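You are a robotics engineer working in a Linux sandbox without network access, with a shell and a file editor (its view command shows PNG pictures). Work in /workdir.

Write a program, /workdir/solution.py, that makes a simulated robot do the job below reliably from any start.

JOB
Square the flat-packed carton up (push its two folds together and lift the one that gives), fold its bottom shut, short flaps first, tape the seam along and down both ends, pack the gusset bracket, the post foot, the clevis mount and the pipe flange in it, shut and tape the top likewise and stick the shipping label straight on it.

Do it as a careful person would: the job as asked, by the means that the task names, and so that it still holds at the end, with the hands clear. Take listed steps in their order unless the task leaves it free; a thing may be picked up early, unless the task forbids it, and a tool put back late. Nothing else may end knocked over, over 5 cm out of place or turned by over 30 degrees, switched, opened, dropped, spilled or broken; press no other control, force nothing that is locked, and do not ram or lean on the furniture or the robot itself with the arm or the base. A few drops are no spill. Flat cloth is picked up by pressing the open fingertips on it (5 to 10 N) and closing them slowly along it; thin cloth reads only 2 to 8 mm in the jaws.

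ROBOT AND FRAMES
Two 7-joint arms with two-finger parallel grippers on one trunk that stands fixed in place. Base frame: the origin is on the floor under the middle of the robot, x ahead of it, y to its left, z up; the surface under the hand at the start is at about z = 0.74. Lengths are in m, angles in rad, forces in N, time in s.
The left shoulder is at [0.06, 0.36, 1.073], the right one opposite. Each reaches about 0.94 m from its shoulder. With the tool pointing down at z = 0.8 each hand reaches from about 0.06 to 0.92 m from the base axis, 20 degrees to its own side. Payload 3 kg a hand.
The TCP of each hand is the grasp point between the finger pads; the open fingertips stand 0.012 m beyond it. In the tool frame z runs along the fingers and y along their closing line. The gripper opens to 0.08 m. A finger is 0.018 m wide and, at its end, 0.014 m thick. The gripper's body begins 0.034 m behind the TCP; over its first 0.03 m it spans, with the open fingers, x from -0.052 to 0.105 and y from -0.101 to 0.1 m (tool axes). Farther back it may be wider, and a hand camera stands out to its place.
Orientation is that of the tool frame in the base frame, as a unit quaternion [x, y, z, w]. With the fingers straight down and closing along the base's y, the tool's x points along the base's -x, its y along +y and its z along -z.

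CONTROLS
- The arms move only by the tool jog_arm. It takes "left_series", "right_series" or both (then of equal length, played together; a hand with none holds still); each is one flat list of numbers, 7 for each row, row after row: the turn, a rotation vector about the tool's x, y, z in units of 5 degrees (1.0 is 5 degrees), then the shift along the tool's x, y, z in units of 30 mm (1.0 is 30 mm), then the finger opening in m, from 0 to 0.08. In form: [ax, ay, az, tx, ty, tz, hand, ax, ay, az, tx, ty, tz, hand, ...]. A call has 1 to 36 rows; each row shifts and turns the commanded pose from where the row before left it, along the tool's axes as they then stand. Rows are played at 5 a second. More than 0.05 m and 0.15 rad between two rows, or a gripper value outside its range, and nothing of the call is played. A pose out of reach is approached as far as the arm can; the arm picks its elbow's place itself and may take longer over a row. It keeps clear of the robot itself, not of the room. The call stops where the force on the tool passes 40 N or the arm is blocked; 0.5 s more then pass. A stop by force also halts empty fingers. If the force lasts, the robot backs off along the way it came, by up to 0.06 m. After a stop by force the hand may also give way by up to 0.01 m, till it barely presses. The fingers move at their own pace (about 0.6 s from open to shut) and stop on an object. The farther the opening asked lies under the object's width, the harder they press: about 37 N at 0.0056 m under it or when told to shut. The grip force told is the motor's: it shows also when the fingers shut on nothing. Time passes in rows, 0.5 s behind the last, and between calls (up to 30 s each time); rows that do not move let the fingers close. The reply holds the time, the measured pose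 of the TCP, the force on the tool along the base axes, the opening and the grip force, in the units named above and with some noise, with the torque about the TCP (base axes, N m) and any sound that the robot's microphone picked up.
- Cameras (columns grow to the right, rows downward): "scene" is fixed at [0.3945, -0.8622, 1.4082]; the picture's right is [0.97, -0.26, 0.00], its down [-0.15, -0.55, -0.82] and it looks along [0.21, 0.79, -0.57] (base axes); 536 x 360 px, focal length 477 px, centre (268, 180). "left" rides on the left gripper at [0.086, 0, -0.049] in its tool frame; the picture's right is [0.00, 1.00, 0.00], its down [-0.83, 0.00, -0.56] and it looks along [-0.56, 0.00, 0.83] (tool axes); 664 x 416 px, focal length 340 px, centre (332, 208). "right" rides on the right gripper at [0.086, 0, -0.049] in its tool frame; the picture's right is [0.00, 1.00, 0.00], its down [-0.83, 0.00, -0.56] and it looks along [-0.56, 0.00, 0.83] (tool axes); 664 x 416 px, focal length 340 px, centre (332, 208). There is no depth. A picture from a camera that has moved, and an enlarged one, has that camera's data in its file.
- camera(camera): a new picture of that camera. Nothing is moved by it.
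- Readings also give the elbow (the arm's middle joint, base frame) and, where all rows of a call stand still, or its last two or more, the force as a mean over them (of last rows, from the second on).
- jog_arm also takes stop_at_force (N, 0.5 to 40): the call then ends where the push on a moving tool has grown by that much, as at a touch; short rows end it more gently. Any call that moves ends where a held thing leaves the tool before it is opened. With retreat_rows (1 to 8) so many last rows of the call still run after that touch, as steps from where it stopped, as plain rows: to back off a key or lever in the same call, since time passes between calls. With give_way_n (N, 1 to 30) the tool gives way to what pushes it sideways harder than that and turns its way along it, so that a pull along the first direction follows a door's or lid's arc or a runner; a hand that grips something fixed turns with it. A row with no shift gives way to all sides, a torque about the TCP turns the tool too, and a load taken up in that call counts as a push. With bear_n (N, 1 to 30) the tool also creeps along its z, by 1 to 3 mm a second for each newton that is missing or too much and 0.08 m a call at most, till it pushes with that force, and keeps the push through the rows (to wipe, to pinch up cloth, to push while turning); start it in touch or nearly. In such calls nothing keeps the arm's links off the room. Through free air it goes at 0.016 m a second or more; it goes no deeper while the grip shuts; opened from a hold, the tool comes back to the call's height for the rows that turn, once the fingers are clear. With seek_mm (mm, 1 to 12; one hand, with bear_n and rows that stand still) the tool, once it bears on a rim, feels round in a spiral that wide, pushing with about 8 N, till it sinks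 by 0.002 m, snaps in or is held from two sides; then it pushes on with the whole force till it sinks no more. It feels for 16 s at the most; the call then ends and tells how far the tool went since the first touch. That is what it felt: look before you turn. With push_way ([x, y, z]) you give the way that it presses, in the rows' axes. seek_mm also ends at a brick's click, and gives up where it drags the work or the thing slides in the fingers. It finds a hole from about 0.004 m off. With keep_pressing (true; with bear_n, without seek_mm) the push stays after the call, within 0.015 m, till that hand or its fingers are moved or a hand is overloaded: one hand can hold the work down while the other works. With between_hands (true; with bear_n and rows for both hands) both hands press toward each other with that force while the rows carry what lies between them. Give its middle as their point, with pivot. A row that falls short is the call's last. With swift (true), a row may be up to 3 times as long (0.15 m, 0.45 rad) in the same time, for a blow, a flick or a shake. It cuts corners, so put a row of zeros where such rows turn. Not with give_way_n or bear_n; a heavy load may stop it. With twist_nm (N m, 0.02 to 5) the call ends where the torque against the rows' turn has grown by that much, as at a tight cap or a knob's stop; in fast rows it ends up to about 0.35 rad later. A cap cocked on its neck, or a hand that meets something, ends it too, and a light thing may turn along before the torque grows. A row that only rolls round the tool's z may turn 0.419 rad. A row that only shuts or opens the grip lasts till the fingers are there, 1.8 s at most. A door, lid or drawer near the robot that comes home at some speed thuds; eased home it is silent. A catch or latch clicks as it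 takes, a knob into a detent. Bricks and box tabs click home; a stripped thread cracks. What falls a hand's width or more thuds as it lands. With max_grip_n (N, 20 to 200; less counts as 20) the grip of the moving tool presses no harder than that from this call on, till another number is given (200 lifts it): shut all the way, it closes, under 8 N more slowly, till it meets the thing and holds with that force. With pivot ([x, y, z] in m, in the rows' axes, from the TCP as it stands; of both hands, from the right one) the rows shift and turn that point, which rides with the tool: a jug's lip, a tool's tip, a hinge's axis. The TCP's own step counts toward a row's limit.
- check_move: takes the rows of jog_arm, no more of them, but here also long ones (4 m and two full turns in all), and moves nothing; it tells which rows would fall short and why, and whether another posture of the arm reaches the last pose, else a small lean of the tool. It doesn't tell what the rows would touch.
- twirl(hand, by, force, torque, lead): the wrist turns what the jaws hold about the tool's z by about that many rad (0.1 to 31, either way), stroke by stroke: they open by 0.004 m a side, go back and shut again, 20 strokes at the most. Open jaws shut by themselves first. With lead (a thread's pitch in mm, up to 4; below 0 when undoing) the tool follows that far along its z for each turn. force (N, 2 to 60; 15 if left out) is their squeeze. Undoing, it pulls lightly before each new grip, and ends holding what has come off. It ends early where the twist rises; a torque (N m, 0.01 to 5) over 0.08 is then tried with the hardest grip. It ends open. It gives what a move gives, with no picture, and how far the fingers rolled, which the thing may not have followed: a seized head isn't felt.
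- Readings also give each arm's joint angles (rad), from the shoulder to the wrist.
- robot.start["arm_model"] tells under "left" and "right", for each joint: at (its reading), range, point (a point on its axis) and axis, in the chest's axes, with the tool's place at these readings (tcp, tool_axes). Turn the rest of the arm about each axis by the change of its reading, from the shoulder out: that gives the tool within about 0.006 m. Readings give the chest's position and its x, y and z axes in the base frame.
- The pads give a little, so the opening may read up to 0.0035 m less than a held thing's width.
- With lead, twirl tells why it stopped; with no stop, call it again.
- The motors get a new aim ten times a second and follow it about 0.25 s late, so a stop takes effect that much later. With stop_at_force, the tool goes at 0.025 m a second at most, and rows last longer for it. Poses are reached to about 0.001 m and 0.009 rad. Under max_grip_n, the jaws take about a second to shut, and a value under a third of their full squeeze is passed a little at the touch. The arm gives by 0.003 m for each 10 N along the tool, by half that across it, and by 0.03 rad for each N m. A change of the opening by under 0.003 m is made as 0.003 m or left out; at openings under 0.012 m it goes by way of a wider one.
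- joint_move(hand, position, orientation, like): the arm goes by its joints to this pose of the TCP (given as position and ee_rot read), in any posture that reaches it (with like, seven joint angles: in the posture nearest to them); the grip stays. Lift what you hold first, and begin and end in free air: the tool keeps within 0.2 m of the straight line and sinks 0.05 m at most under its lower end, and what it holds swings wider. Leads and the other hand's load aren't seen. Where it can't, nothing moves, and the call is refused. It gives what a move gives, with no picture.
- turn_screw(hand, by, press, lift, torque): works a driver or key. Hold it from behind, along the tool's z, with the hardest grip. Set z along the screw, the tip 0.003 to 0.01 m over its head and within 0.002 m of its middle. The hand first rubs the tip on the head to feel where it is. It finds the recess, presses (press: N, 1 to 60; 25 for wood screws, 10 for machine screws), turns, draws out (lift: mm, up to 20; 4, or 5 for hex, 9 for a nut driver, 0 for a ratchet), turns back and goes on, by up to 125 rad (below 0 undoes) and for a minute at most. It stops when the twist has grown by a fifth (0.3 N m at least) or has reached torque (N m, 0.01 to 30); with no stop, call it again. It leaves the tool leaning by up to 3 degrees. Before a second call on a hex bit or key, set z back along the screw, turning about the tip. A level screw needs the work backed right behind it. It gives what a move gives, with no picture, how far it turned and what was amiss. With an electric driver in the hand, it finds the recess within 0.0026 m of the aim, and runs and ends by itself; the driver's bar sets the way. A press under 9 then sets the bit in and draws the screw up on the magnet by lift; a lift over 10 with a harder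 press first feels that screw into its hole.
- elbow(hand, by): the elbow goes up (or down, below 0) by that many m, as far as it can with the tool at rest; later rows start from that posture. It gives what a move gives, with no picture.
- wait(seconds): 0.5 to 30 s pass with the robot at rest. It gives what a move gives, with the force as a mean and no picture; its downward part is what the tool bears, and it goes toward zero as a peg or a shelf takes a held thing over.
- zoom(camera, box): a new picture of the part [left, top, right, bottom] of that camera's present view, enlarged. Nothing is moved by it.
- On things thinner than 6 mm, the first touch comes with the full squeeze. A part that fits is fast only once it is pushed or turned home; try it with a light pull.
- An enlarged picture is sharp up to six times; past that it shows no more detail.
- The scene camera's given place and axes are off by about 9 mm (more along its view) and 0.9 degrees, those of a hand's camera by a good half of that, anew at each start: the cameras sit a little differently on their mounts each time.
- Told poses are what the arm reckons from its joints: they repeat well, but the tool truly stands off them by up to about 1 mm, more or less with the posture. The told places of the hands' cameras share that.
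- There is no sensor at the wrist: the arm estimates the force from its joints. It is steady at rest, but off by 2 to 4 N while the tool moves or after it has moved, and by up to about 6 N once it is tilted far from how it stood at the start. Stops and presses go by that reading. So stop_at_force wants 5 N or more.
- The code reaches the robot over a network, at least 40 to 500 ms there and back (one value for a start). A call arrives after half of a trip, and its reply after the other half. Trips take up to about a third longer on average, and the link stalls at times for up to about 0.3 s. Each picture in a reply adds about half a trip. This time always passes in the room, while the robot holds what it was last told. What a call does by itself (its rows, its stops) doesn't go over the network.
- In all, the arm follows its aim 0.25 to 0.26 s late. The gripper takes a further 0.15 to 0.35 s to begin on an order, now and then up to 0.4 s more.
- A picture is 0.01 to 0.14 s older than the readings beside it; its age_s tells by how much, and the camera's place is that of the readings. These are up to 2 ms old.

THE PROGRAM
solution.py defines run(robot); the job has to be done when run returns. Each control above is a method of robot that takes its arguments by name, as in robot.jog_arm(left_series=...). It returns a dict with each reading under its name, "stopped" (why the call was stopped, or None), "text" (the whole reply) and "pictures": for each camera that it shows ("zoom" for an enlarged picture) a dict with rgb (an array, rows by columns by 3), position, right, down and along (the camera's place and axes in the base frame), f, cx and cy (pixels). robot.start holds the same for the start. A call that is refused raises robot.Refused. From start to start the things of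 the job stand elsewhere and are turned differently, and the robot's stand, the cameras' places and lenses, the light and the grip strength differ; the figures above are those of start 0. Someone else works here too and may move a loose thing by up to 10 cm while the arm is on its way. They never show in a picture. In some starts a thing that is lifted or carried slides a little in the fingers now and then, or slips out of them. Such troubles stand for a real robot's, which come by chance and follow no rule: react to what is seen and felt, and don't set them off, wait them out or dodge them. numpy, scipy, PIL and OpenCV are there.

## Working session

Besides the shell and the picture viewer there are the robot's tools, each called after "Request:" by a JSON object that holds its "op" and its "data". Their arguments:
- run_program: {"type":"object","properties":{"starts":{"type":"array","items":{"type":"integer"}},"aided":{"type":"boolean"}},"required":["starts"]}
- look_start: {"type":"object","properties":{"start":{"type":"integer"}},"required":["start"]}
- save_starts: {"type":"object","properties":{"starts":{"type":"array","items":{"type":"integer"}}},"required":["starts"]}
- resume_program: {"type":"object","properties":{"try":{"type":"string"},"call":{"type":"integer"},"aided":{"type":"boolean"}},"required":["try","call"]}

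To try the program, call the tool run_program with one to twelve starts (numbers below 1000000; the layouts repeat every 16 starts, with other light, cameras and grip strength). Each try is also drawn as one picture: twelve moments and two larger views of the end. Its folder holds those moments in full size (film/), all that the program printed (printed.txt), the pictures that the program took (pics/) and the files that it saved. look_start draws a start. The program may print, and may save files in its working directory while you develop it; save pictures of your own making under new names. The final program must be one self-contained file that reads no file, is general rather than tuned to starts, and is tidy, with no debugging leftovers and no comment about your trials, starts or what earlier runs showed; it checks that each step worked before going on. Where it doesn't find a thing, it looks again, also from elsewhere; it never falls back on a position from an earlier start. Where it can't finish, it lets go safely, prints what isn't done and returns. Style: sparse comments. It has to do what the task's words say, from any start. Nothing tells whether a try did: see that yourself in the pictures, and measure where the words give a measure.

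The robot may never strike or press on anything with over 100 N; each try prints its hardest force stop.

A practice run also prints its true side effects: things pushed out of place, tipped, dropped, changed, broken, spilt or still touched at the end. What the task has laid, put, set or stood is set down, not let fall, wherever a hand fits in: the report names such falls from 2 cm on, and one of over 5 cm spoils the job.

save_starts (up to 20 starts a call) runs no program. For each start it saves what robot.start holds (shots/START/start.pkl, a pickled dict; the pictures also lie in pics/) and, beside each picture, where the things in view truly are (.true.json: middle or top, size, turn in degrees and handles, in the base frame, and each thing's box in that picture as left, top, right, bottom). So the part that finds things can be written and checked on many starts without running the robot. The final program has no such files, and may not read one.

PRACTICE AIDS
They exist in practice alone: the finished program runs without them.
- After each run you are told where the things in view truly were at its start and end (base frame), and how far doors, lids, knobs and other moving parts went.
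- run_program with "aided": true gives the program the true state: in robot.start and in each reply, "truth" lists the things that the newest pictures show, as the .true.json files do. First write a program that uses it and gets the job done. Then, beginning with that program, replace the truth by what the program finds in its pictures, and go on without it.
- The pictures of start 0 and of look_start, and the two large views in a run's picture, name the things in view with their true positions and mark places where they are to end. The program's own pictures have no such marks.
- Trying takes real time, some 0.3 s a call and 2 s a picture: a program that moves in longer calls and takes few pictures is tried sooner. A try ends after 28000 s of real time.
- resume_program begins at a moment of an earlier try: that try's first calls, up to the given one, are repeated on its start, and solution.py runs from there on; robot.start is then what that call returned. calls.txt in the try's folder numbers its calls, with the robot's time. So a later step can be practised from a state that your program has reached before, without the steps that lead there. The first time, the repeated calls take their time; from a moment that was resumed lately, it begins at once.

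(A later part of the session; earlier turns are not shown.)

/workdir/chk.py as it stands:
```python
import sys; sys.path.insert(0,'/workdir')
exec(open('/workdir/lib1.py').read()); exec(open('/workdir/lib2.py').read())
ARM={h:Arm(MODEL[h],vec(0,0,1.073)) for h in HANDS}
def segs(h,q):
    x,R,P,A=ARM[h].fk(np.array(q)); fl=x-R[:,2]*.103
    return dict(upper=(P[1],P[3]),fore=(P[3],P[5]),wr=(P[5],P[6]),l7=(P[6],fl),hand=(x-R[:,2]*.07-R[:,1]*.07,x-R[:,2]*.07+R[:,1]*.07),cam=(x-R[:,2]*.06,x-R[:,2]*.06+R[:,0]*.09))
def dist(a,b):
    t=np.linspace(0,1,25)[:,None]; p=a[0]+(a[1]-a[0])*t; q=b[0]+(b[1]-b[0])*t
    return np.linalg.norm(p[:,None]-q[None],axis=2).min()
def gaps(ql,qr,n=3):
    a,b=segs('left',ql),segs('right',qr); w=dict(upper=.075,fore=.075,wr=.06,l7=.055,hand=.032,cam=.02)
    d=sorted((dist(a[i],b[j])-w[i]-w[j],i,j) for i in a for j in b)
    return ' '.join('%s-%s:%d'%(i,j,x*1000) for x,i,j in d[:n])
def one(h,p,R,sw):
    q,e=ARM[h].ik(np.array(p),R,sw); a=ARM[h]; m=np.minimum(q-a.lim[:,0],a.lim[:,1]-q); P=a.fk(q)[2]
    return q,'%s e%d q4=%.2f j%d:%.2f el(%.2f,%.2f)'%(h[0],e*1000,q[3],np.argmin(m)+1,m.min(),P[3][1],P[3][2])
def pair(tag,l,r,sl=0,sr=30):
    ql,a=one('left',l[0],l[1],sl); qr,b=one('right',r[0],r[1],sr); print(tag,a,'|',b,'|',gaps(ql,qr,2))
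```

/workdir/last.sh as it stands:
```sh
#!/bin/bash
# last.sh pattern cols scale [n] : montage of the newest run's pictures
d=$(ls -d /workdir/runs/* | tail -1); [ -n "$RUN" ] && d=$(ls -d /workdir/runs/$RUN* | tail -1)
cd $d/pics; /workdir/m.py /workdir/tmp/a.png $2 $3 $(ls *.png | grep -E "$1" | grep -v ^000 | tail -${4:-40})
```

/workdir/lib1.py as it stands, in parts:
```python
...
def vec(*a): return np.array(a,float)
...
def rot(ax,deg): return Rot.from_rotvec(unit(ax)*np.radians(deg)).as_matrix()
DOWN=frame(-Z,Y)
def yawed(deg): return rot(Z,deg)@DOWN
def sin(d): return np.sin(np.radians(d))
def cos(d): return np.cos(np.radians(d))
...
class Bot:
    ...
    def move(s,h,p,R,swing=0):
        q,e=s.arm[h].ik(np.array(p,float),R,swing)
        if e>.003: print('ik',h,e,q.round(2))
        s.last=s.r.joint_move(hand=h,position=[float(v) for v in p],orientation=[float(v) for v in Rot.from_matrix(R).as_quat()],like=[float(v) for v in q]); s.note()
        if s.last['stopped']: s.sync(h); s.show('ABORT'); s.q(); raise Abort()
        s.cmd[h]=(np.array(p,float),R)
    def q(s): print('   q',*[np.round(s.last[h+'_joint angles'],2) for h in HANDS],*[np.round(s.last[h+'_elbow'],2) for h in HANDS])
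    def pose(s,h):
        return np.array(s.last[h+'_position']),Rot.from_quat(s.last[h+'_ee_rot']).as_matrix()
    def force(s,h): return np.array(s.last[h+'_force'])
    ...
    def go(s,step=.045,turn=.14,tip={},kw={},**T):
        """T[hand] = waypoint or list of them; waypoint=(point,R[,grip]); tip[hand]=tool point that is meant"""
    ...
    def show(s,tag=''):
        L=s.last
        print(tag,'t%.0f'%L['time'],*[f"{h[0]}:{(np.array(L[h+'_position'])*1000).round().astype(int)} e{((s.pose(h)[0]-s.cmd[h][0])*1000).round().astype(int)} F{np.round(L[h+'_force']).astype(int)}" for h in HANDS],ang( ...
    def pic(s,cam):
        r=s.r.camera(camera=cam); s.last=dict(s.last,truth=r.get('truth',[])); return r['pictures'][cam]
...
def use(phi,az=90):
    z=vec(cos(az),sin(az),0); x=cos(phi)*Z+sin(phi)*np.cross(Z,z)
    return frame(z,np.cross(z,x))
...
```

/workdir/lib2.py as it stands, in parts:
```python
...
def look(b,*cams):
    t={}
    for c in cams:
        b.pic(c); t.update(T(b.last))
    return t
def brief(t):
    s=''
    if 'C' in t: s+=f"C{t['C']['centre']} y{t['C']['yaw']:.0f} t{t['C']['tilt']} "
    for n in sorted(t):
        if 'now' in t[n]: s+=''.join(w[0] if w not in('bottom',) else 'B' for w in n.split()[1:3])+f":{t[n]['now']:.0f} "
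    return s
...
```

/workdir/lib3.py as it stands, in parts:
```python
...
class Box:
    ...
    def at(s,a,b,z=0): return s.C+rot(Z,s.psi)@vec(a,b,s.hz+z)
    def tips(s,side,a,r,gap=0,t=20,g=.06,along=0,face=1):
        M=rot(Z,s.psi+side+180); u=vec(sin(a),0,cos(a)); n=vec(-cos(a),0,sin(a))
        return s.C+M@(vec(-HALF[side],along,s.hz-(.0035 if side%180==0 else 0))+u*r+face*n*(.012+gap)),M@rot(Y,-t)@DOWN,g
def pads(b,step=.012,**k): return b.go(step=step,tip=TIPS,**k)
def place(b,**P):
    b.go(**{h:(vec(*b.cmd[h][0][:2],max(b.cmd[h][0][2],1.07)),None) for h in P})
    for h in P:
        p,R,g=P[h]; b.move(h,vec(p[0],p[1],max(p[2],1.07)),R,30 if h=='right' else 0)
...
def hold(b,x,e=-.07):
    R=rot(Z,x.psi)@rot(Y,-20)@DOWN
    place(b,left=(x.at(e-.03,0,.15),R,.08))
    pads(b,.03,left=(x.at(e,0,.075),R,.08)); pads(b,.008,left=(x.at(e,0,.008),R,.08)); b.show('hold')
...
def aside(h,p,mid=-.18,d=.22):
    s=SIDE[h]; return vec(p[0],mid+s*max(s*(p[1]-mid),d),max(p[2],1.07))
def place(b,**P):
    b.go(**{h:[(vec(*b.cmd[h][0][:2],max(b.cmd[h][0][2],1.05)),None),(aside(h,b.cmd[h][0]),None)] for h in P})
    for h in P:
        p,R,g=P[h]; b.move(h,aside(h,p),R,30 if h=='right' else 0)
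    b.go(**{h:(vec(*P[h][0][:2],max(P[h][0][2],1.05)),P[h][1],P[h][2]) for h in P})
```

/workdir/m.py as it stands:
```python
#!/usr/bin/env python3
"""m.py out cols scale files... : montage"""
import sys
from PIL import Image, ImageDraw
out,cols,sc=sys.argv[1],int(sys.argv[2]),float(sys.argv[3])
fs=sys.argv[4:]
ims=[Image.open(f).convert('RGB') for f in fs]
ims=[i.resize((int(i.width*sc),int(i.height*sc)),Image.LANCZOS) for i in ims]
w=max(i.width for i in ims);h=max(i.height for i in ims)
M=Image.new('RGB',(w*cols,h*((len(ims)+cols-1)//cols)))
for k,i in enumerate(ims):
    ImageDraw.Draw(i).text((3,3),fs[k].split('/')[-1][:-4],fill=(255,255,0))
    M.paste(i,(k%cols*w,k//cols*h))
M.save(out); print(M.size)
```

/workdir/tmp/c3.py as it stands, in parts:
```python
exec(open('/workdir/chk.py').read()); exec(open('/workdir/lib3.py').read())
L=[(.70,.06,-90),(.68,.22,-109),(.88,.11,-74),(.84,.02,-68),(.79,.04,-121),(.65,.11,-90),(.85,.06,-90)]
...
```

```bash
cd /workdir && cat >> lib3.py <<'E'
def reach(a,t,r):
    d=-a-t
    return max(r,.075-(.012*cos(d)-.0085)/sin(d)) if d>3 else r
def short_flaps(b,x,a0=0):
    def P(*K): return {h:[x.tips(s,k['a'],reach(k['a'],t,k['r'])+k.get('out',0),k.get('gap',0),t=t) for k in K] for h,s,t in (('left',180,24),('right',0,14))}
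    place(b,**{h:v[0] for h,v in P(dict(a=a0/3,r=.15,gap=.01)).items()})
    if a0: pads(b,.03,**P(dict(a=a0+10,r=.07,out=.04),dict(a=a0-6,r=.07,out=.02),dict(a=a0-6,r=.07,out=.003)))
    else: pads(b,.03,**P(dict(a=0,r=.11,gap=.015),dict(a=0,r=.06,gap=.015)))
    b.show('under')
    pads(b,**P(*[dict(a=a,r=.06-max(a,0)/90*.011) for a in range(120,a0-6,-10)][::-1])); b.show('short')
    pads(b,.02,**P(*[dict(a=a,r=.047) for a in (90,65,40)],dict(a=10,r=.15))); b.show('off')
def long_flaps(b,x,a0=-54):
    R=yawed(x.psi-90)
    F=lambda a,r=.06,out=0:x.tips(-90,a,reach(a,32,r)+out,t=32,along=-.03,g=.05)
    K=lambda a,r=.06,out=0:x.tips(90,a,reach(a,28,r)+out,t=28,g=.05)
    under=lambda f:[f(a0+10,out=.05),f(a0-6,out=.02),f(a0-6,out=.003)]
    arc=lambda f,end:[f(a,.066-max(0,a+20)/110*.024) for a in range(end,a0-6,-10)][::-1]
    place(b,right=F(-25,.2),left=(x.at(0,.048,.15),R,.08))
    pads(b,.03,left=(x.at(0,.048,.07),R,.08),right=under(F)); b.show('ready')
    pads(b,.008,left=(x.at(0,.048,.0055),R,.08)); b.show('held')
    pads(b,right=arc(F,60)); b.show('front')
    pads(b,.02,left=[(x.at(0,.055,.09),R),K(-25,.15)],right=[F(60,.049),F(75,.045),F(92,.042)]); b.show('front')
    pads(b,.03,left=under(K)); b.show('ready')
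    pads(b,left=arc(K,90)); b.show('back')
    pads(b,.02,left=[K(a,.045) for a in (70,50,25)]+[K(0,.15)],right=[F(a,.045) for a in (70,50,25)]+[F(0,.15)]); b.show('off')
def tape(b,x,gun,yaw):
    az=x.psi+90; G=rot(Z,yaw); g=vec(*gun,.769)+G@[-.06,-.017,0]; tip={'right':vec(-.205,-.038,0)}
    b.go(right=(aside('right',b.cmd['right'][0]),None)); b.move('right',g+.3*Z,G@DOWN,10)
    hold(b,x)
    b.go(right=(g+.06*Z,G@DOWN,.05)); b.go(right=(g,G@DOWN),step=.02); b.go(right=[(g,G@DOWN,0.)]*3); print(b.last['right_opening'],b.last['right_finger_force'])
    b.go(right=(g+.3*Z,G@DOWN),step=.03)
    b.go(right=(x.at(.17,0,.07),use(-25,az)),turn=.1,tip=tip); b.show('up'); b.q()
    def mv(*K,step=.004,**k):
        b.go(right=[(x.at(e,0,z),use(phi,az)) for e,z,phi in K],tip=tip,step=step,turn=.07,**k)
        p,R=b.pose('right'); M=rot(Z,x.psi).T; print(K[-1],'at',((M@(p+R@tip['right']-x.at(0,0)))*1000).round(0),'F',(M@b.force('right')).round(1),'FL',(M@b.force('left')).round(1),b.last['right_opening'])
    mv((.135,-.05,-25),step=.02); mv((.108,-.05,-25),step=.003)
    mv((.108,0,-25)); mv((.106,.006,-15),(.1,.008,0),step=.002); mv((.04,.008,5))
    L=lambda gap:x.tips(90,90,.024,t=40,gap=gap,g=.08)
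    pads(b,.02,left=[(x.at(-.09,.02,.07),None),L(.06),L(.01)]); pads(b,.004,left=L(-.002)); b.show('side')
    mv((-.1,.008,15),step=.006)
    mv((-.112,.011,25),(-.124,.009,40),(-.128,0,55),(-.126,-.012,60),(-.119,-.014,62),(-.113,-.016,64),step=.003); mv((-.113,-.055,64)); b.pic('scene')
    mv((-.115,-.055,56),(-.116,-.055,48),(-.118,-.055,40),step=.003)
    mv((-.15,-.05,40),step=.008); pads(b,.02,left=[L(.1)]); mv((-.19,.06,30),step=.03)
    b.go(left=(aside('left',b.cmd['left'][0]),None))
    b.go(right=(x.at(0,-.25,.1),use(0,az)),tip=tip)
    b.go(right=(g+.3*Z,G@DOWN),turn=.1); b.go(right=(g+.03*Z,None),step=.03); b.go(right=(g-.005*Z,None),step=.005,kw=dict(stop_at_force=6)); b.go(right=[(None,None,.05)]*3); b.go(right=(g+.35*Z,None,.08))
def upright(t):
    f=t['C']; psi=f['yaw']-180; c=vec(*f['centre'][:2],0)+rot(Z,psi)@vec(-.0034,.0768,0); print(c,psi)
    return Box(c,psi,.843)
E
cat > tmp/e19.py <<'E'
def main(robot):
    b=Bot(robot); x=Box((.601,-.1835,0),-26,.843); look(b,'scene','left')
    short_flaps(b,x,-69)
    x=upright(look(b,'scene','left','right'))
    long_flaps(b,x,-69)
    x=upright(look(b,'scene','left','right'))
    tape(b,x,(.667,-.572),5)
    print(brief(look(b,'scene')))
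E
cat lib1.py lib2.py lib3.py tmp/e19.py > solution.py; tail -1 runs/040_start10/calls.txt; cat runs/030_start10/solution.py | tail -12
```

```text
227 443.7 s camera
    L=lambda gap:x.tips(90,90,.024,t=40,gap=gap,g=.08)
    pads(b,.02,left=[(x.at(-.08,0,.04),None),(x.at(-.09,.1,.06),None)]); b.show('off'); b.pic('left')
    pads(b,.03,left=[(x.at(-.05,.12,.06),L(0)[1]),L(.02)]); pads(b,.005,left=L(-.006)); b.show('side'); b.pic('left')
    mv(-.1,.008,15); b.pic('left')
    mv(-.108,.006,30,.003); mv(-.112,0,45,.003); mv(-.111,-.01,55,.003); mv(-.111,-.055,58,.004); b.q(); b.pic('scene')
    for e,phi in ((-.113,45),(-.118,35),(-.122,25),(-.126,15),(-.13,10)): mv(e,-.055,phi,.003)
    mv(-.15,-.055,10,.004); mv(-.19,-.04,10,.006)
    mv(-.22,.1,10,.02); b.pic('left')
    pads(b,.02,left=[L(.1)]); b.move('right',x.at(0,-.3,.25),use(0,az),30)
    for eye in (x.at(-.25,.1,.15),x.at(.0,.12,.25)):
        p,R=cam_pose(eye,x.at(-.05,0,0),rot(Z,x.psi+90)@X if eye[2]<1.1 else rot(Z,x.psi)@X); b.move('left',p,R); b.pic('left')
    print(brief(look(b,'scene')))
```

```bash
cd /workdir && sed -i 's/pads(b,.02,left=\[(x.at(-.09,.02,.07),None),L(.06),L(.01)\])/pads(b,.03,left=[(x.at(-.08,0,.04),None),(x.at(-.09,.1,.06),None),(x.at(-.05,.12,.06),L(0)[1]),L(.02)])/' lib3.py; cat lib1.py lib2.py lib3.py tmp/e19.py > solution.py; grep -c 'x.at(-.08,0,.04)' lib3.py
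```

```text
1
```

Request:
{"op": "resume_program", "data": {"try": "040_start10", "call": 227, "aided": true}}

```text
start 10: the program ran to its end; ended at 492 s after 20 calls; force stops 1, the hardest at 40 N; side effects: ship carton front top is still touched; picture: runs/041_start10/film.png
truly, at the start (base frame, m): flat-packed carton middle [0.64, -0.175, 0.742], turned -90.0 degrees; gusset bracket middle [0.517, 0.029, 0.759], turned -105.0 degrees; flat-packed carton inside top [0.595, -0.175, 0.818], turned -90.0 degrees; post foot middle [0.511, 0.21, 0.759], turned -106.0 degrees; clevis mount middle [0.642, 0.018, 0.759], turned -134.0 degrees; pipe flange middle [0.655, 0.166, 0.758], turned 30.0 degrees; shipping label middle [0.75, 0.06, 0.815], turned -90.0 degrees; flat-packed carton back wall middle [0.64, -0.325, 0.751], turned to 178.0 degrees (shut 90.0, open 0.0); flat-packed carton back bottom flap middle [0.551, -0.325, 0.751], turned to 0.0 degrees (shut 90.0, open 0.0); flat-packed carton back top flap middle [0.729, -0.325, 0.751], turned to 0.0 degrees (shut 90.0, open 0.0); flat-packed carton front bottom flap middle [0.551, -0.175, 0.742], turned to 0.0 degrees (shut 90.0, open 0.0); flat-packed carton left wall middle [0.64, -0.145, 0.748], turned to 2.0 degrees (shut 90.0, open 0.0); flat-packed carton left bottom flap middle [0.555, -0.145, 0.748], turned to 0.0 degrees (shut 90.0, open 0.0); small crate middle [0.71, 0.33, 0.777], turned 1.0 degrees; flat-packed carton front top flap middle [0.729, -0.175, 0.742], turned to 0.0 degrees (shut 90.0, open 0.0); red tape gun middle [0.664, -0.573, 0.769], turned 5.0 degrees
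truly, at the end (base frame, m): flat-packed carton middle [0.569, -0.253, 0.792], turned 153.0 degrees; shipping label middle [0.75, 0.06, 0.815], turned -90.0 degrees; flat-packed carton front top flap middle [0.586, -0.219, 0.844], turned to 88.3 degrees (shut 90.0, open 0.0); flat-packed carton left top flap middle [0.661, -0.216, 0.839], turned to 89.7 degrees (shut 90.0, open 0.0); flat-packed carton right top flap middle [0.54, -0.151, 0.839], turned to 89.5 degrees (shut 90.0, open 0.0); flat-packed carton left wall middle [0.696, -0.231, 0.792], turned to 87.4 degrees (shut 90.0, open 0.0); flat-packed carton back top flap middle [0.648, -0.081, 0.857], turned to -69.1 degrees (shut 90.0, open 0.0); flat-packed carton back wall middle [0.632, -0.113, 0.792], turned to 92.6 degrees (shut 90.0, open 0.0); flat-packed carton right wall middle [0.505, -0.135, 0.792], turned to 87.4 degrees (shut 90.0, open 0.0); label feeder middle [0.776, 0.06, 0.777], turned -90.0 degrees; red tape gun middle [0.667, -0.572, 0.769], turned 5.0 degrees; leaflet middle [0.989, -0.28, 0.873], turned -90.0 degrees; small crate middle [0.71, 0.33, 0.777], turned 1.0 degrees
truly, parts that move: flat-packed carton back wall turns from 90 (shut) to 0 (open) degrees: 178 at the start, 92.6 to 178 on the way, 92.6 at the end; flat-packed carton back bottom flap turns from 90 (shut) to 0 (open) degrees: 0 at the start, 0 to 90 on the way, 90 at the end; flat-packed carton back top flap turns from 90 (shut) to 0 (open) degrees: 0 at the start, -123 to 0 on the way, -69.1 at the end; flat-packed carton front bottom flap turns from 90 (shut) to 0 (open) degrees: 0 at the start, 0 to 90.1 on the way, 90 at the end; flat-packed carton left wall turns from 90 (shut) to 0 (open) degrees: 2 at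 the start, 2 to 87.4 on the way, 87.4 at the end; flat-packed carton left bottom flap turns from 90 (shut) to 0 (open) degrees: 0 at the start, 0 to 89.8 on the way, 89.7 at the end; flat-packed carton front top flap turns from 90 (shut) to 0 (open) degrees: 0 at the start, -68.9 to 88.5 on the way, 88.3 at the end; flat-packed carton right top flap turns from 90 (shut) to 0 (open) degrees: -69.1 at the start, -76.6 to 121.3 on the way, 89.5 at the end
under t458 l:[ 433 -100  851] e[1 1 0] F[ 0 -2 -1] r:[ 770 -266  852] e[0 0 0] F[-2 -1  1] C[0.57, -0.254, 0.792] y154 t90 bt:-69 bw:93 lB:90 lt:-69 lw:87 rB:90 rt:-69 rw:87 
short t464 l:[ 545 -156  832] e[0 0 2] F[0 1 4] r:[ 657 -210  832] e[0 1 2] F[-2 -2  6] C[0.569, -0.253, 0.792] y153 t90 bB:90 bw:93 fB:90 lB:90 lt:121 lw:87 rB:90 rt:121 rw:87 
off t467 l:[ 517 -142  992] e[0 0 0] F[ 0 -1 -1] r:[ 685 -224  992] e[0 0 0] F[-3 -2  1] C[0.569, -0.253, 0.792] y153 t90 bt:-69 bw:93 ft:-68 lB:90 lt:56 lw:87 rB:90 rt:56 rw:87 
[ 0.60083705 -0.18302713  0.        ] -27.0
ready t482 l:[ 623 -140  916] e[0 0 0] F[-1 -1 -1] r:[ 556 -336  854] e[0 0 0] F[-2 -4  0] C[0.569, -0.253, 0.792] y153 t90 bB:90 bt:-69 bw:93 ft:-68 lt:56 lw:87 rB:90 rt:56 rw:87 
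held t484 l:[ 623 -140  853] e[1 0 2] F[0 0 4] r:[ 556 -336  854] e[0 0 0] F[-2 -3  1] C[0.569, -0.253, 0.792] y153 t90 bB:90 bt:-69 bw:93 ft:-68 lt:90 lw:87 rB:90 rt:90 rw:87 
front t488 l:[ 623 -140  853] e[1 0 2] F[1 0 4] r:[ 608 -234  881] e[0 0 1] F[ 0 -6  5] C[0.569, -0.253, 0.792] y153 t90 bB:90 bt:-69 bw:93 ft:58 lt:90 lw:87 rB:90 rt:91 rw:87 
   > stopped in row 12 (right hand): the force on the tool passed its limit at 40 N (the readings are from after the stop); the commanded pose is now the measured one
ABORT t491 l:[671 -47 977] e[0 0 0] F[ 0  0 -1] r:[ 612 -228  861] e[0 0 0] F[-1 -6  5] C[0.569, -0.253, 0.792] y153 t90 bB:90 bt:-69 bw:93 ft:88 lB:90 lt:90 lw:87 rB:90 rt:90 rw:87 
   q [ 0.27  0.7   0.29  1.36  0.34  1.12 -1.7 ] [ 2.35 -0.59 -2.2   2.36  0.17  0.13 -1.26] [0.31 0.27 1.26] [ 0.26 -0.47  1.31]
```

```bash
cd /workdir && cut -c1-210 $(ls -d runs/* | tail -1)/printed.txt | head -24; ./last.sh 'zoom|scene|left' 3 0.8 6
```

```text
under t458 l:[ 433 -100  851] e[1 1 0] F[ 0 -2 -1] r:[ 770 -266  852] e[0 0 0] F[-2 -1  1] C[0.57, -0.254, 0.792] y154 t90 bt:-69 bw:93 lB:90 lt:-69 lw:87 rB:90 rt:-69 rw:87 
short t464 l:[ 545 -156  832] e[0 0 2] F[0 1 4] r:[ 657 -210  832] e[0 1 2] F[-2 -2  6] C[0.569, -0.253, 0.792] y153 t90 bB:90 bw:93 fB:90 lB:90 lt:121 lw:87 rB:90 rt:121 rw:87 
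off t467 l:[ 517 -142  992] e[0 0 0] F[ 0 -1 -1] r:[ 685 -224  992] e[0 0 0] F[-3 -2  1] C[0.569, -0.253, 0.792] y153 t90 bt:-69 bw:93 ft:-68 lB:90 lt:56 lw:87 rB:90 rt:56 rw:87 
[ 0.60083705 -0.18302713  0.        ] -27.0
ready t482 l:[ 623 -140  916] e[0 0 0] F[-1 -1 -1] r:[ 556 -336  854] e[0 0 0] F[-2 -4  0] C[0.569, -0.253, 0.792] y153 t90 bB:90 bt:-69 bw:93 ft:-68 lt:56 lw:87 rB:90 rt:56 rw:87 
held t484 l:[ 623 -140  853] e[1 0 2] F[0 0 4] r:[ 556 -336  854] e[0 0 0] F[-2 -3  1] C[0.569, -0.253, 0.792] y153 t90 bB:90 bt:-69 bw:93 ft:-68 lt:90 lw:87 rB:90 rt:90 rw:87 
front t488 l:[ 623 -140  853] e[1 0 2] F[1 0 4] r:[ 608 -234  881] e[0 0 1] F[ 0 -6  5] C[0.569, -0.253, 0.792] y153 t90 bB:90 bt:-69 bw:93 ft:58 lt:90 lw:87 rB:90 rt:91 rw:87 
   > stopped in row 12 (right hand): the force on the tool passed its limit at 40 N (the readings are from after the stop); the commanded pose is now the measured one
ABORT t491 l:[671 -47 977] e[0 0 0] F[ 0  0 -1] r:[ 612 -228  861] e[0 0 0] F[-1 -6  5] C[0.569, -0.253, 0.792] y153 t90 bB:90 bt:-69 bw:93 ft:88 lB:90 lt:90 lw:87 rB:90 rt:90 rw:87 
   q [ 0.27  0.7   0.29  1.36  0.34  1.12 -1.7 ] [ 2.35 -0.59 -2.2   2.36  0.17  0.13 -1.26] [0.31 0.27 1.26] [ 0.26 -0.47  1.31]
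(1593, 664)
```

View /workdir/tmp/a.png

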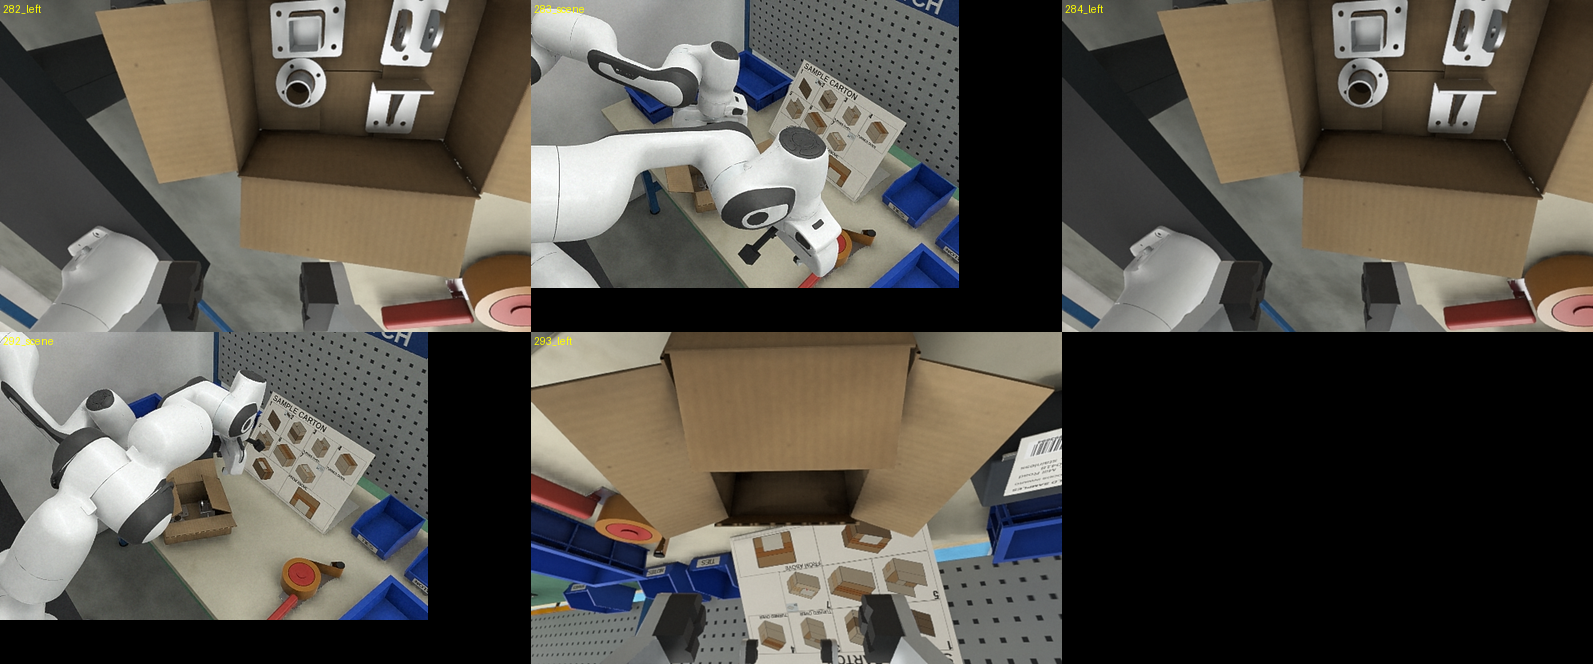

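```bash
cd /workdir && python3 - <<'E'
s=open('lib3.py').read()
i=s.rindex('def long_flaps')
a,c=s[:i],s[i:]
c=c.replace("right=[F(60,.049),F(75,.045),F(92,.042)]); b.show('front')","right=[F(60,.049),F(75,.045)]); pads(b,.004,right=F(85,.043)); b.show('front')")
c=c.replace("pads(b,left=arc(K,90)); b.show('back')","pads(b,left=arc(K,75)); pads(b,.004,left=K(85,.043)); b.show('back')")
open('lib3.py','w').write(a+c)
E
cat > tmp/e19.py <<'E'
def main(robot):
    b=Bot(robot); x=Box((.601,-.183,0),-27,.843); look(b,'scene')
    long_flaps(b,x,-69)
    x=upright(look(b,'scene','left','right'))
    tape(b,x,(.667,-.572),5)
    print(brief(look(b,'scene')))
E
cat lib1.py lib2.py lib3.py tmp/e19.py > solution.py; grep camera runs/041_start10/calls.txt | tail -3
```

```text
237 467.2 s camera
238 467.5 s camera
239 467.9 s camera
```

Request:
{"op": "resume_program", "data": {"try": "041_start10", "call": 239, "aided": true}}

```text
start 10: the program ran to its end; ended at 521 s after 24 calls; force stops 1, the hardest at 49 N; side effects: ship carton back top is still touched; picture: runs/042_start10/film.png
truly, at the start (base frame, m): flat-packed carton middle [0.64, -0.175, 0.742], turned -90.0 degrees; gusset bracket middle [0.517, 0.029, 0.759], turned -105.0 degrees; flat-packed carton inside top [0.595, -0.175, 0.818], turned -90.0 degrees; post foot middle [0.511, 0.21, 0.759], turned -106.0 degrees; clevis mount middle [0.642, 0.018, 0.759], turned -134.0 degrees; pipe flange middle [0.655, 0.166, 0.758], turned 30.0 degrees; shipping label middle [0.75, 0.06, 0.815], turned -90.0 degrees; flat-packed carton back wall middle [0.64, -0.325, 0.751], turned to 178.0 degrees (shut 90.0, open 0.0); flat-packed carton back bottom flap middle [0.551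, -0.325, 0.751], turned to 0.0 degrees (shut 90.0, open 0.0); flat-packed carton back top flap middle [0.729, -0.325, 0.751], turned to 0.0 degrees (shut 90.0, open 0.0); flat-packed carton front bottom flap middle [0.551, -0.175, 0.742], turned to 0.0 degrees (shut 90.0, open 0.0); flat-packed carton left wall middle [0.64, -0.145, 0.748], turned to 2.0 degrees (shut 90.0, open 0.0); flat-packed carton left bottom flap middle [0.555, -0.145, 0.748], turned to 0.0 degrees (shut 90.0, open 0.0); small crate middle [0.71, 0.33, 0.777], turned 1.0 degrees; flat-packed carton front top flap middle [0.729, -0.175, 0.742], turned to 0.0 degrees (shut 90.0, open 0.0); red tape gun middle [0.664, -0.573, 0.769], turned 5.0 degrees
truly, at the end (base frame, m): flat-packed carton middle [0.565, -0.228, 0.793], turned 144.0 degrees; flat-packed carton front top flap middle [0.576, -0.212, 0.876], turned to 29.1 degrees (shut 90.0, open 0.0); flat-packed carton back top flap middle [0.642, -0.11, 0.879], turned to 19.9 degrees (shut 90.0, open 0.0); flat-packed carton left top flap middle [0.662, -0.205, 0.84], turned to 88.2 degrees (shut 90.0, open 0.0); flat-packed carton back wall middle [0.649, -0.099, 0.792], turned to 92.6 degrees (shut 90.0, open 0.0); flat-packed carton left wall middle [0.694, -0.226, 0.792], turned to 87.4 degrees (shut 90.0, open 0.0); red tape gun middle [0.667, -0.572, 0.769], turned 5.0 degrees; small crate middle [0.73, -0.815, 0.777], turned -2.0 degrees
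truly, parts that move: flat-packed carton back wall turns from 90 (shut) to 0 (open) degrees: 178 at the start, 92.6 to 178 on the way, 92.6 at the end; flat-packed carton back bottom flap turns from 90 (shut) to 0 (open) degrees: 0 at the start, 0 to 90 on the way, 90 at the end; flat-packed carton back top flap turns from 90 (shut) to 0 (open) degrees: 0 at the start, -69.1 to 83.1 on the way, 19.9 at the end; flat-packed carton front bottom flap turns from 90 (shut) to 0 (open) degrees: 0 at the start, 0 to 90 on the way, 90 at the end; flat-packed carton left wall turns from 90 (shut) to 0 (open) degrees: 2 at the start, 2 to 87.4 on the way, 87.4 at the end; flat-packed carton left bottom flap turns from 90 (shut) to 0 (open) degrees: 0 at the start, 0 to 89.7 on the way, 89.7 at the end; flat-packed carton front top flap turns from 90 (shut) to 0 (open) degrees: 0 at the start, -68.4 to 84.9 on the way, 29.1 at the end; flat-packed carton right top flap turns from 90 (shut) to 0 (open) degrees: -68.7 at the start, -68.7 to 121.3 on the way, 88 at the end
ready t482 l:[ 623 -140  917] e[0 0 1] F[ 0 -2 -1] r:[ 557 -337  854] e[ 0 -1  0] F[-2 -3  3] C[0.569, -0.253, 0.792] y153 t90 bB:90 bt:-69 bw:93 fB:90 ft:-68 lt:56 lw:87 rt:56 rw:87 
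held t484 l:[ 623 -140  853] e[0 0 2] F[ 1 -1  4] r:[ 556 -337  854] e[ 0 -1  0] F[-1 -2  2] C[0.569, -0.253, 0.792] y153 t90 bB:90 bt:-69 bw:93 ft:-68 lt:91 lw:87 rB:90 rt:91 rw:87 
front t488 l:[ 623 -140  853] e[0 0 1] F[ 1 -1  3] r:[ 608 -235  882] e[0 0 1] F[-3 -5  4] C[0.569, -0.253, 0.792] y153 t90 bB:90 bt:-69 bw:93 ft:57 lt:91 lw:87 rB:90 rt:91 rw:87 
front t492 l:[670 -47 977] e[0 0 0] F[ 0 -1 -1] r:[ 612 -228  864] e[1 1 3] F[-2 -2  8] C[0.569, -0.253, 0.792] y153 t90 bB:90 bt:-69 bw:93 fB:90 ft:84 lB:90 lt:90 lw:87 rt:89 
ready t494 l:[673 -43 854] e[1 0 0] F[ 1  0 -1] r:[ 612 -228  864] e[1 1 3] F[-1 -2  6] C[0.569, -0.253, 0.792] y153 t90 bB:90 bt:-69 bw:93 fB:90 ft:84 lB:90 lt:90 lw:87 rt:89 
back t500 l:[ 617 -152  865] e[ 0 -1  4] F[-1  0  6] r:[ 612 -229  863] e[1 0 2] F[-2 -3  6] C[0.569, -0.253, 0.792] y153 t90 bB:90 bt:83 bw:93 fB:90 ft:85 lB:90 lt:90 lw:87 rt:90 
off t502 l:[ 642 -103  996] e[0 0 0] F[ 0 -1 -2] r:[ 587 -278  996] e[ 0 -1  0] F[-2 -4  3] C[0.569, -0.253, 0.792] y153 t90 bB:90 bt:17 bw:93 fB:90 ft:29 lt:88 lw:87 rt:88 rw:87 
[ 0.60083705 -0.18302713  0.        ] -27.0
   > stopped in row 9 (left hand): the force on the tool passed its limit at 49 N (the readings are from after the stop); the commanded pose is now the measured one
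ABORT t521 l:[ 538 -152  884] e[0 0 0] F[-1 -3  5] r:[ 608 -594 1069] e[0 0 0] F[-2 -2  0] C[0.565, -0.228, 0.793] y144 t90 bt:20 bw:93 ft:29 lt:88 rt:88 rw:87 
   q [ 0.8   0.58  0.02  1.84 -0.39  0.43  0.68] [-1.13  0.2   0.77  1.88 -0.15  1.12 -0.39] [0.23 0.18 1.29] [ 0.16 -0.44  1.37]
```

```bash
cd /workdir && cut -c1-150 $(ls -d runs/* | tail -1)/printed.txt | head -20; ./last.sh 'zoom|scene|left' 3 0.8 3
```

```text
ready t482 l:[ 623 -140  917] e[0 0 1] F[ 0 -2 -1] r:[ 557 -337  854] e[ 0 -1  0] F[-2 -3  3] C[0.569, -0.253, 0.792] y153 t90 bB:90 bt:-69 bw:93 fB:9
held t484 l:[ 623 -140  853] e[0 0 2] F[ 1 -1  4] r:[ 556 -337  854] e[ 0 -1  0] F[-1 -2  2] C[0.569, -0.253, 0.792] y153 t90 bB:90 bt:-69 bw:93 ft:-6
front t488 l:[ 623 -140  853] e[0 0 1] F[ 1 -1  3] r:[ 608 -235  882] e[0 0 1] F[-3 -5  4] C[0.569, -0.253, 0.792] y153 t90 bB:90 bt:-69 bw:93 ft:57 l
front t492 l:[670 -47 977] e[0 0 0] F[ 0 -1 -1] r:[ 612 -228  864] e[1 1 3] F[-2 -2  8] C[0.569, -0.253, 0.792] y153 t90 bB:90 bt:-69 bw:93 fB:90 ft:8
ready t494 l:[673 -43 854] e[1 0 0] F[ 1  0 -1] r:[ 612 -228  864] e[1 1 3] F[-1 -2  6] C[0.569, -0.253, 0.792] y153 t90 bB:90 bt:-69 bw:93 fB:90 ft:8
back t500 l:[ 617 -152  865] e[ 0 -1  4] F[-1  0  6] r:[ 612 -229  863] e[1 0 2] F[-2 -3  6] C[0.569, -0.253, 0.792] y153 t90 bB:90 bt:83 bw:93 fB:90 
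off t502 l:[ 642 -103  996] e[0 0 0] F[ 0 -1 -2] r:[ 587 -278  996] e[ 0 -1  0] F[-2 -4  3] C[0.569, -0.253, 0.792] y153 t90 bB:90 bt:17 bw:93 fB:90 f
[ 0.60083705 -0.18302713  0.        ] -27.0
   > stopped in row 9 (left hand): the force on the tool passed its limit at 49 N (the readings are from after the stop); the commanded pose is now th
ABORT t521 l:[ 538 -152  884] e[0 0 0] F[-1 -3  5] r:[ 608 -594 1069] e[0 0 0] F[-2 -2  0] C[0.565, -0.228, 0.793] y144 t90 bt:20 bw:93 ft:29 lt:88 rt
   q [ 0.8   0.58  0.02  1.84 -0.39  0.43  0.68] [-1.13  0.2   0.77  1.88 -0.15  1.12 -0.39] [0.23 0.18 1.29] [ 0.16 -0.44  1.37]
(1593, 332)
```

View /workdir/tmp/a.png

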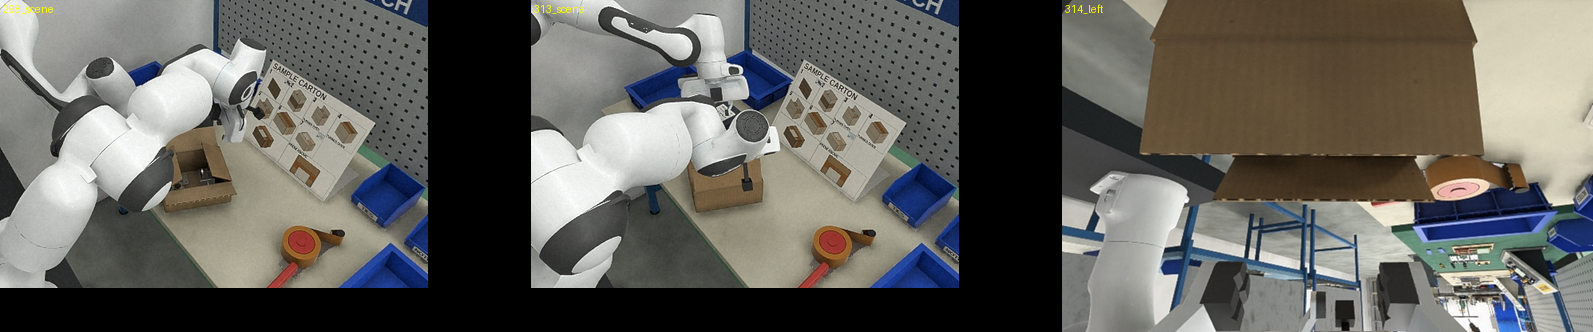

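```bash
cd /workdir && cat >> lib3.py <<'E'
def long_flaps(b,x,a0=-54):
    R=yawed(x.psi-90)
    F=lambda a,r=.06,out=0:x.tips(-90,a,reach(a,32,r)+out,t=32,along=-.06,g=.04)
    def K(a,r=.06,out=0,gap=0):
        t=np.interp(a,(0,80),(22,0)); Q=rot(Z,x.psi)@rot(X,-t)@rot(Y,-20)@DOWN
        return x.tips(90,a,reach(a,t,r)+out,gap,along=-.075)[0]-.032*Q[:,1],Q,.05
    under=lambda f:[f(a0+10,out=.05),f(a0-6,out=.02),f(a0-6,out=.003)]
    arc=lambda f,end:[f(a,.066-max(0,a+20)/110*.024) for a in range(end,a0-6,-10)][::-1]
    place(b,right=F(-25,.2),left=(x.at(0,.048,.15),R,.08))
    pads(b,.03,left=(x.at(0,.048,.07),R,.08),right=under(F)); b.show('ready')
    pads(b,.008,left=(x.at(0,.048,.0055),R,.08)); b.show('held')
    pads(b,right=arc(F,60)); b.show('front')
    pads(b,.02,left=[(x.at(0,.055,.09),R),(x.at(-.02,.14,.13),R)],right=[F(60,.049),F(75,.045)]); pads(b,.004,right=F(85,.043)); b.show('front')
    pads(b,.03,left=[K(-30,.17)]+under(K)); b.show('ready')
    pads(b,left=arc(K,75)); pads(b,.004,left=[K(85,.045),K(90,.045,gap=-.004)]); b.show('back')
    pads(b,.02,right=[F(60,.06),F(0,.15)]); b.show('off')
E
python3 - <<'E'
s=open('/workdir/lib3.py').read()
s=s.replace("    hold(b,x)\n    b.go(right=(g+.06","    b.go(right=(g+.06")
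open('/workdir/lib3.py','w').write(s)
exec(open('/workdir/chk.py').read()); exec(s)
x=Box((.6,-.18,0),-27,.843); print(x.tips(90,90,.045,along=-.075)[0]-x.at(0,0), x.at(-.075,.032)-x.at(0,0))
E
cat lib1.py lib2.py lib3.py tmp/e19.py > solution.py
```

```text
[-0.05238859  0.06238329  0.012     ] [-0.05229779  0.0625615   0.        ]
```

Request:
{"op": "resume_program", "data": {"try": "041_start10", "call": 239, "aided": true}}

```text
start 10: the program ran to its end; ended at 593 s after 47 calls; force stops 0; side effects: none; picture: runs/043_start10/film.png
truly, at the start (base frame, m): flat-packed carton middle [0.64, -0.175, 0.742], turned -90.0 degrees; gusset bracket middle [0.517, 0.029, 0.759], turned -105.0 degrees; flat-packed carton inside top [0.595, -0.175, 0.818], turned -90.0 degrees; post foot middle [0.511, 0.21, 0.759], turned -106.0 degrees; clevis mount middle [0.642, 0.018, 0.759], turned -134.0 degrees; pipe flange middle [0.655, 0.166, 0.758], turned 30.0 degrees; shipping label middle [0.75, 0.06, 0.815], turned -90.0 degrees; flat-packed carton back wall middle [0.64, -0.325, 0.751], turned to 178.0 degrees (shut 90.0, open 0.0); flat-packed carton back bottom flap middle [0.551, -0.325, 0.751], turned to 0.0 degrees (shut 90.0, open 0.0); flat-packed carton back top flap middle [0.729, -0.325, 0.751], turned to 0.0 degrees (shut 90.0, open 0.0); flat-packed carton front bottom flap middle [0.551, -0.175, 0.742], turned to 0.0 degrees (shut 90.0, open 0.0); flat-packed carton left wall middle [0.64, -0.145, 0.748], turned to 2.0 degrees (shut 90.0, open 0.0); flat-packed carton left bottom flap middle [0.555, -0.145, 0.748], turned to 0.0 degrees (shut 90.0, open 0.0); small crate middle [0.71, 0.33, 0.777], turned 1.0 degrees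; flat-packed carton front top flap middle [0.729, -0.175, 0.742], turned to 0.0 degrees (shut 90.0, open 0.0); red tape gun middle [0.664, -0.573, 0.769], turned 5.0 degrees
truly, at the end (base frame, m): flat-packed carton middle [0.57, -0.254, 0.792], turned 154.0 degrees; shipping label middle [0.75, 0.06, 0.815], turned -90.0 degrees; flat-packed carton back top flap middle [0.616, -0.148, 0.843], turned to 90.3 degrees (shut 90.0, open 0.0); flat-packed carton right top flap middle [0.54, -0.152, 0.839], turned to 90.0 degrees (shut 90.0, open 0.0); flat-packed carton back wall middle [0.632, -0.113, 0.792], turned to 92.6 degrees (shut 90.0, open 0.0); label feeder middle [0.776, 0.06, 0.777], turned -90.0 degrees; flat-packed carton left top flap middle [0.662, -0.215, 0.839], turned to 90.0 degrees (shut 90.0, open 0.0); flat-packed carton front top flap middle [0.587, -0.22, 0.843], turned to 90.3 degrees (shut 90.0, open 0.0); flat-packed carton right wall middle [0.506, -0.136, 0.792], turned to 87.4 degrees (shut 90.0, open 0.0); red tape gun middle [0.669, -0.572, 0.769], turned 5.0 degrees; flat-packed carton left wall middle [0.697, -0.231, 0.792], turned to 87.4 degrees (shut 90.0, open 0.0); small crate middle [0.71, 0.33, 0.777], turned 1.0 degrees; small crate middle [0.73, -0.815, 0.777], turned -2.0 degrees
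truly, parts that move: flat-packed carton back wall turns from 90 (shut) to 0 (open) degrees: 178 at the start, 92.6 to 178 on the way, 92.6 at the end; flat-packed carton back bottom flap turns from 90 (shut) to 0 (open) degrees: 0 at the start, 0 to 90 on the way, 90 at the end; flat-packed carton back top flap turns from 90 (shut) to 0 (open) degrees: 0 at the start, -69.1 to 90.3 on the way, 90.3 at the end; flat-packed carton front bottom flap turns from 90 (shut) to 0 (open) degrees: 0 at the start, 0 to 0 on the way, 0 at the end; flat-packed carton left wall turns from 90 (shut) to 0 (open) degrees: 2 at the start, 2 to 87.4 on the way, 87.4 at the end; flat-packed carton left bottom flap turns from 90 (shut) to 0 (open) degrees: 0 at the start, 0 to 89.7 on the way, 89.7 at the end; flat-packed carton front top flap turns from 90 (shut) to 0 (open) degrees: 0 at the start, -68.3 to 90.3 on the way, 90.3 at the end; flat-packed carton right top flap turns from 90 (shut) to 0 (open) degrees: 55.7 at the start, 55.7 to 91 on the way, 90 at the end
2] y153 t90 bB:90 bt:-69 bw:93 ft:83 lB:90 lt:90 lw:87 rB:90 rt:89 
ready t498 l:[592 -34 866] e[ 1  0 -1] F[ 0  1 -1] r:[ 638 -243  863] e[0 0 2] F[-2  0  7] C[0.569, -0.253, 0.792] y153 t90 bB:90 bt:-69 bw:93 ft:84 lB:90 lt:90 lw:87 rt:89 rw:87 
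back t504 l:[ 534 -149  859] e[1 0 6] F[0 3 9] r:[ 637 -244  862] e[-1 -1  1] F[-2 -2  3] C[0.569, -0.253, 0.792] y154 t90 bB:90 bt:90 bw:93 ft:90 lB:90 lt:90 lw:87 rB:90 rt:90 rw:87 
off t507 l:[ 534 -149  859] e[1 0 6] F[0 3 8] r:[ 613 -291  996] e[-1 -1  1] F[-3 -4  2] C[0.569, -0.253, 0.792] y154 t90 bB:90 bt:90 bw:93 ft:90 lB:90 lt:90 lw:87 rB:90 rt:90 rw:87 
[ 0.599611   -0.18248216  0.        ] -26.0
0.0219 35.6
up t531 l:[ 534 -150  859] e[ 1 -1  5] F[ 0  3 10] r:[ 861 -310 1082] e[0 0 0] F[-2 -8 -4] C[0.569, -0.254, 0.792] y154 t90 bt:90 bw:93 ft:90 lt:90 lw:87 rt:90 rw:87 
   q [ 1.21  0.66 -0.38  1.88  0.25  0.33  0.24] [-0.7   0.95  0.87  1.35  1.13  0.94  1.52] [0.18 0.13 1.28] [ 0.32 -0.5   1.21]
(0.135, -0.05, -25) at [135.   0. -50.] F [ 0.2 -6.8 -3. ] FL [-1.8  2.6 10.1] 0.0219
   > heard: rip
(0.108, -0.05, -25) at [115.  -1. -54.] F [ 6.8 -5.8 -3.3] FL [-1.6  2.4  9.7] 0.0219
   > heard: snap, rip, rip
(0.108, 0, -25) at [114.  -1.  -4.] F [ 6.2 -5.  -3.4] FL [-0.9  2.1  9.2] 0.022
   > heard: rip
(0.1, 0.008, 0) at [103.  -0.   9.] F [ 3.7 -7.6  6.2] FL [-0.8  2.6  9.4] 0.022
   > heard: rip, rip
(0.04, 0.008, 5) at [37. -0. 10.] F [ 1.9 -8.   5.3] FL [-1.3  2.4  9.9] 0.0219
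side t552 l:[ 625 -134  860] e[ 1 -1  5] F[ 0 -1  8] r:[ 653 -208 1060] e[-1  1  1] F[-5 -8  6] C[0.569, -0.254, 0.792] y154 t90 bt:90 bw:93 ft:90 lt:90 lw:87 rt:90 rw:87 
   > heard: rip, rip, rip, rip
(-0.1, 0.008, 15) at [-100.   -1.    9.] F [ 2.4 -7.6  1.4] FL [ 1.  -1.2  7.1] 0.0219
   > heard: rip
(-0.113, -0.016, 64) at [-118.    1.  -20.] F [-6.2 -7.9 -2.2] FL [ 2.3 -2.   7.1] 0.022
   > heard: rip, rip, snap, rip
(-0.113, -0.055, 64) at [-118.   -0.  -58.] F [-4.3 -8.1 -3.6] FL [ 1.6 -0.9  7.7] 0.022
   > heard: snap
(-0.118, -0.055, 40) at [-121.   -1.  -57.] F [-4.1 -8.1 -3.8] FL [ 1.6 -1.1  7.6] 0.022
(-0.15, -0.05, 40) at [-150.   -1.  -50.] F [ 0.2 -8.  -1.7] FL [ 1.4 -0.6  7.7] 0.022
(-0.19, 0.06, 30) at [-189.   -1.   60.] F [ 1.8 -7.1 -4.8] FL [ 0.2 -0.4 -1.1] 0.0219
   > stopped in row 7 (right hand): the force on the tool changed by as much as was asked; the commanded pose now lies on the row's line, as far along as the tool got
C[0.57, -0.254, 0.792] y154 t90 bt:90 bw:93 ft:90 lt:90 lw:87 rt:90 rw:87
```

```bash
cd /workdir && cut -c1-200 $(ls -d runs/* | tail -1)/printed.txt | head -9; ./last.sh 'zoom|scene|left' 3 0.8 3
```

```text
ready t484 l:[ 623 -141  916] e[1 0 0] F[ 0  0 -1] r:[ 583 -350  854] e[0 0 0] F[-2 -6  2] C[0.569, -0.253, 0.792] y153 t90 bB:90 bt:-69 bw:93 ft:-68 lt:56 lw:87 rB:90 rt:56 rw:87 
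held t486 l:[ 623 -141  852] e[0 0 1] F[ 0 -1  3] r:[ 583 -350  854] e[-1 -1  0] F[-2 -4  1] C[0.569, -0.253, 0.792] y153 t90 bB:90 bt:-69 bw:93 ft:-68 lt:91 lw:87 rB:90 rt:91 rw:87 
front t490 l:[ 623 -140  852] e[0 0 1] F[ 0 -1  2] r:[ 635 -248  882] e[ 0 -1  2] F[-1 -5  4] C[0.569, -0.253, 0.792] y153 t90 bB:90 bt:-69 bw:93 ft:56 lt:91 lw:87 rB:90 rt:91 rw:87 
front t494 l:[646 -50 976] e[ 0 -1  0] F[0 0 1] r:[ 638 -242  864] e[0 0 3] F[ 0  1 10] C[0.569, -0.253, 0.792] y153 t90 bB:90 bt:-69 bw:93 ft:83 lB:90 lt:90 lw:87 rB:90 rt:89 
ready t498 l:[592 -34 866] e[ 1  0 -1] F[ 0  1 -1] r:[ 638 -243  863] e[0 0 2] F[-2  0  7] C[0.569, -0.253, 0.792] y153 t90 bB:90 bt:-69 bw:93 ft:84 lB:90 lt:90 lw:87 rt:89 rw:87 
back t504 l:[ 534 -149  859] e[1 0 6] F[0 3 9] r:[ 637 -244  862] e[-1 -1  1] F[-2 -2  3] C[0.569, -0.253, 0.792] y154 t90 bB:90 bt:90 bw:93 ft:90 lB:90 lt:90 lw:87 rB:90 rt:90 rw:87 
off t507 l:[ 534 -149  859] e[1 0 6] F[0 3 8] r:[ 613 -291  996] e[-1 -1  1] F[-3 -4  2] C[0.569, -0.253, 0.792] y154 t90 bB:90 bt:90 bw:93 ft:90 lB:90 lt:90 lw:87 rB:90 rt:90 rw:87 
[ 0.599611   -0.18248216  0.        ] -26.0
0.0219 35.6
(1593, 332)
```

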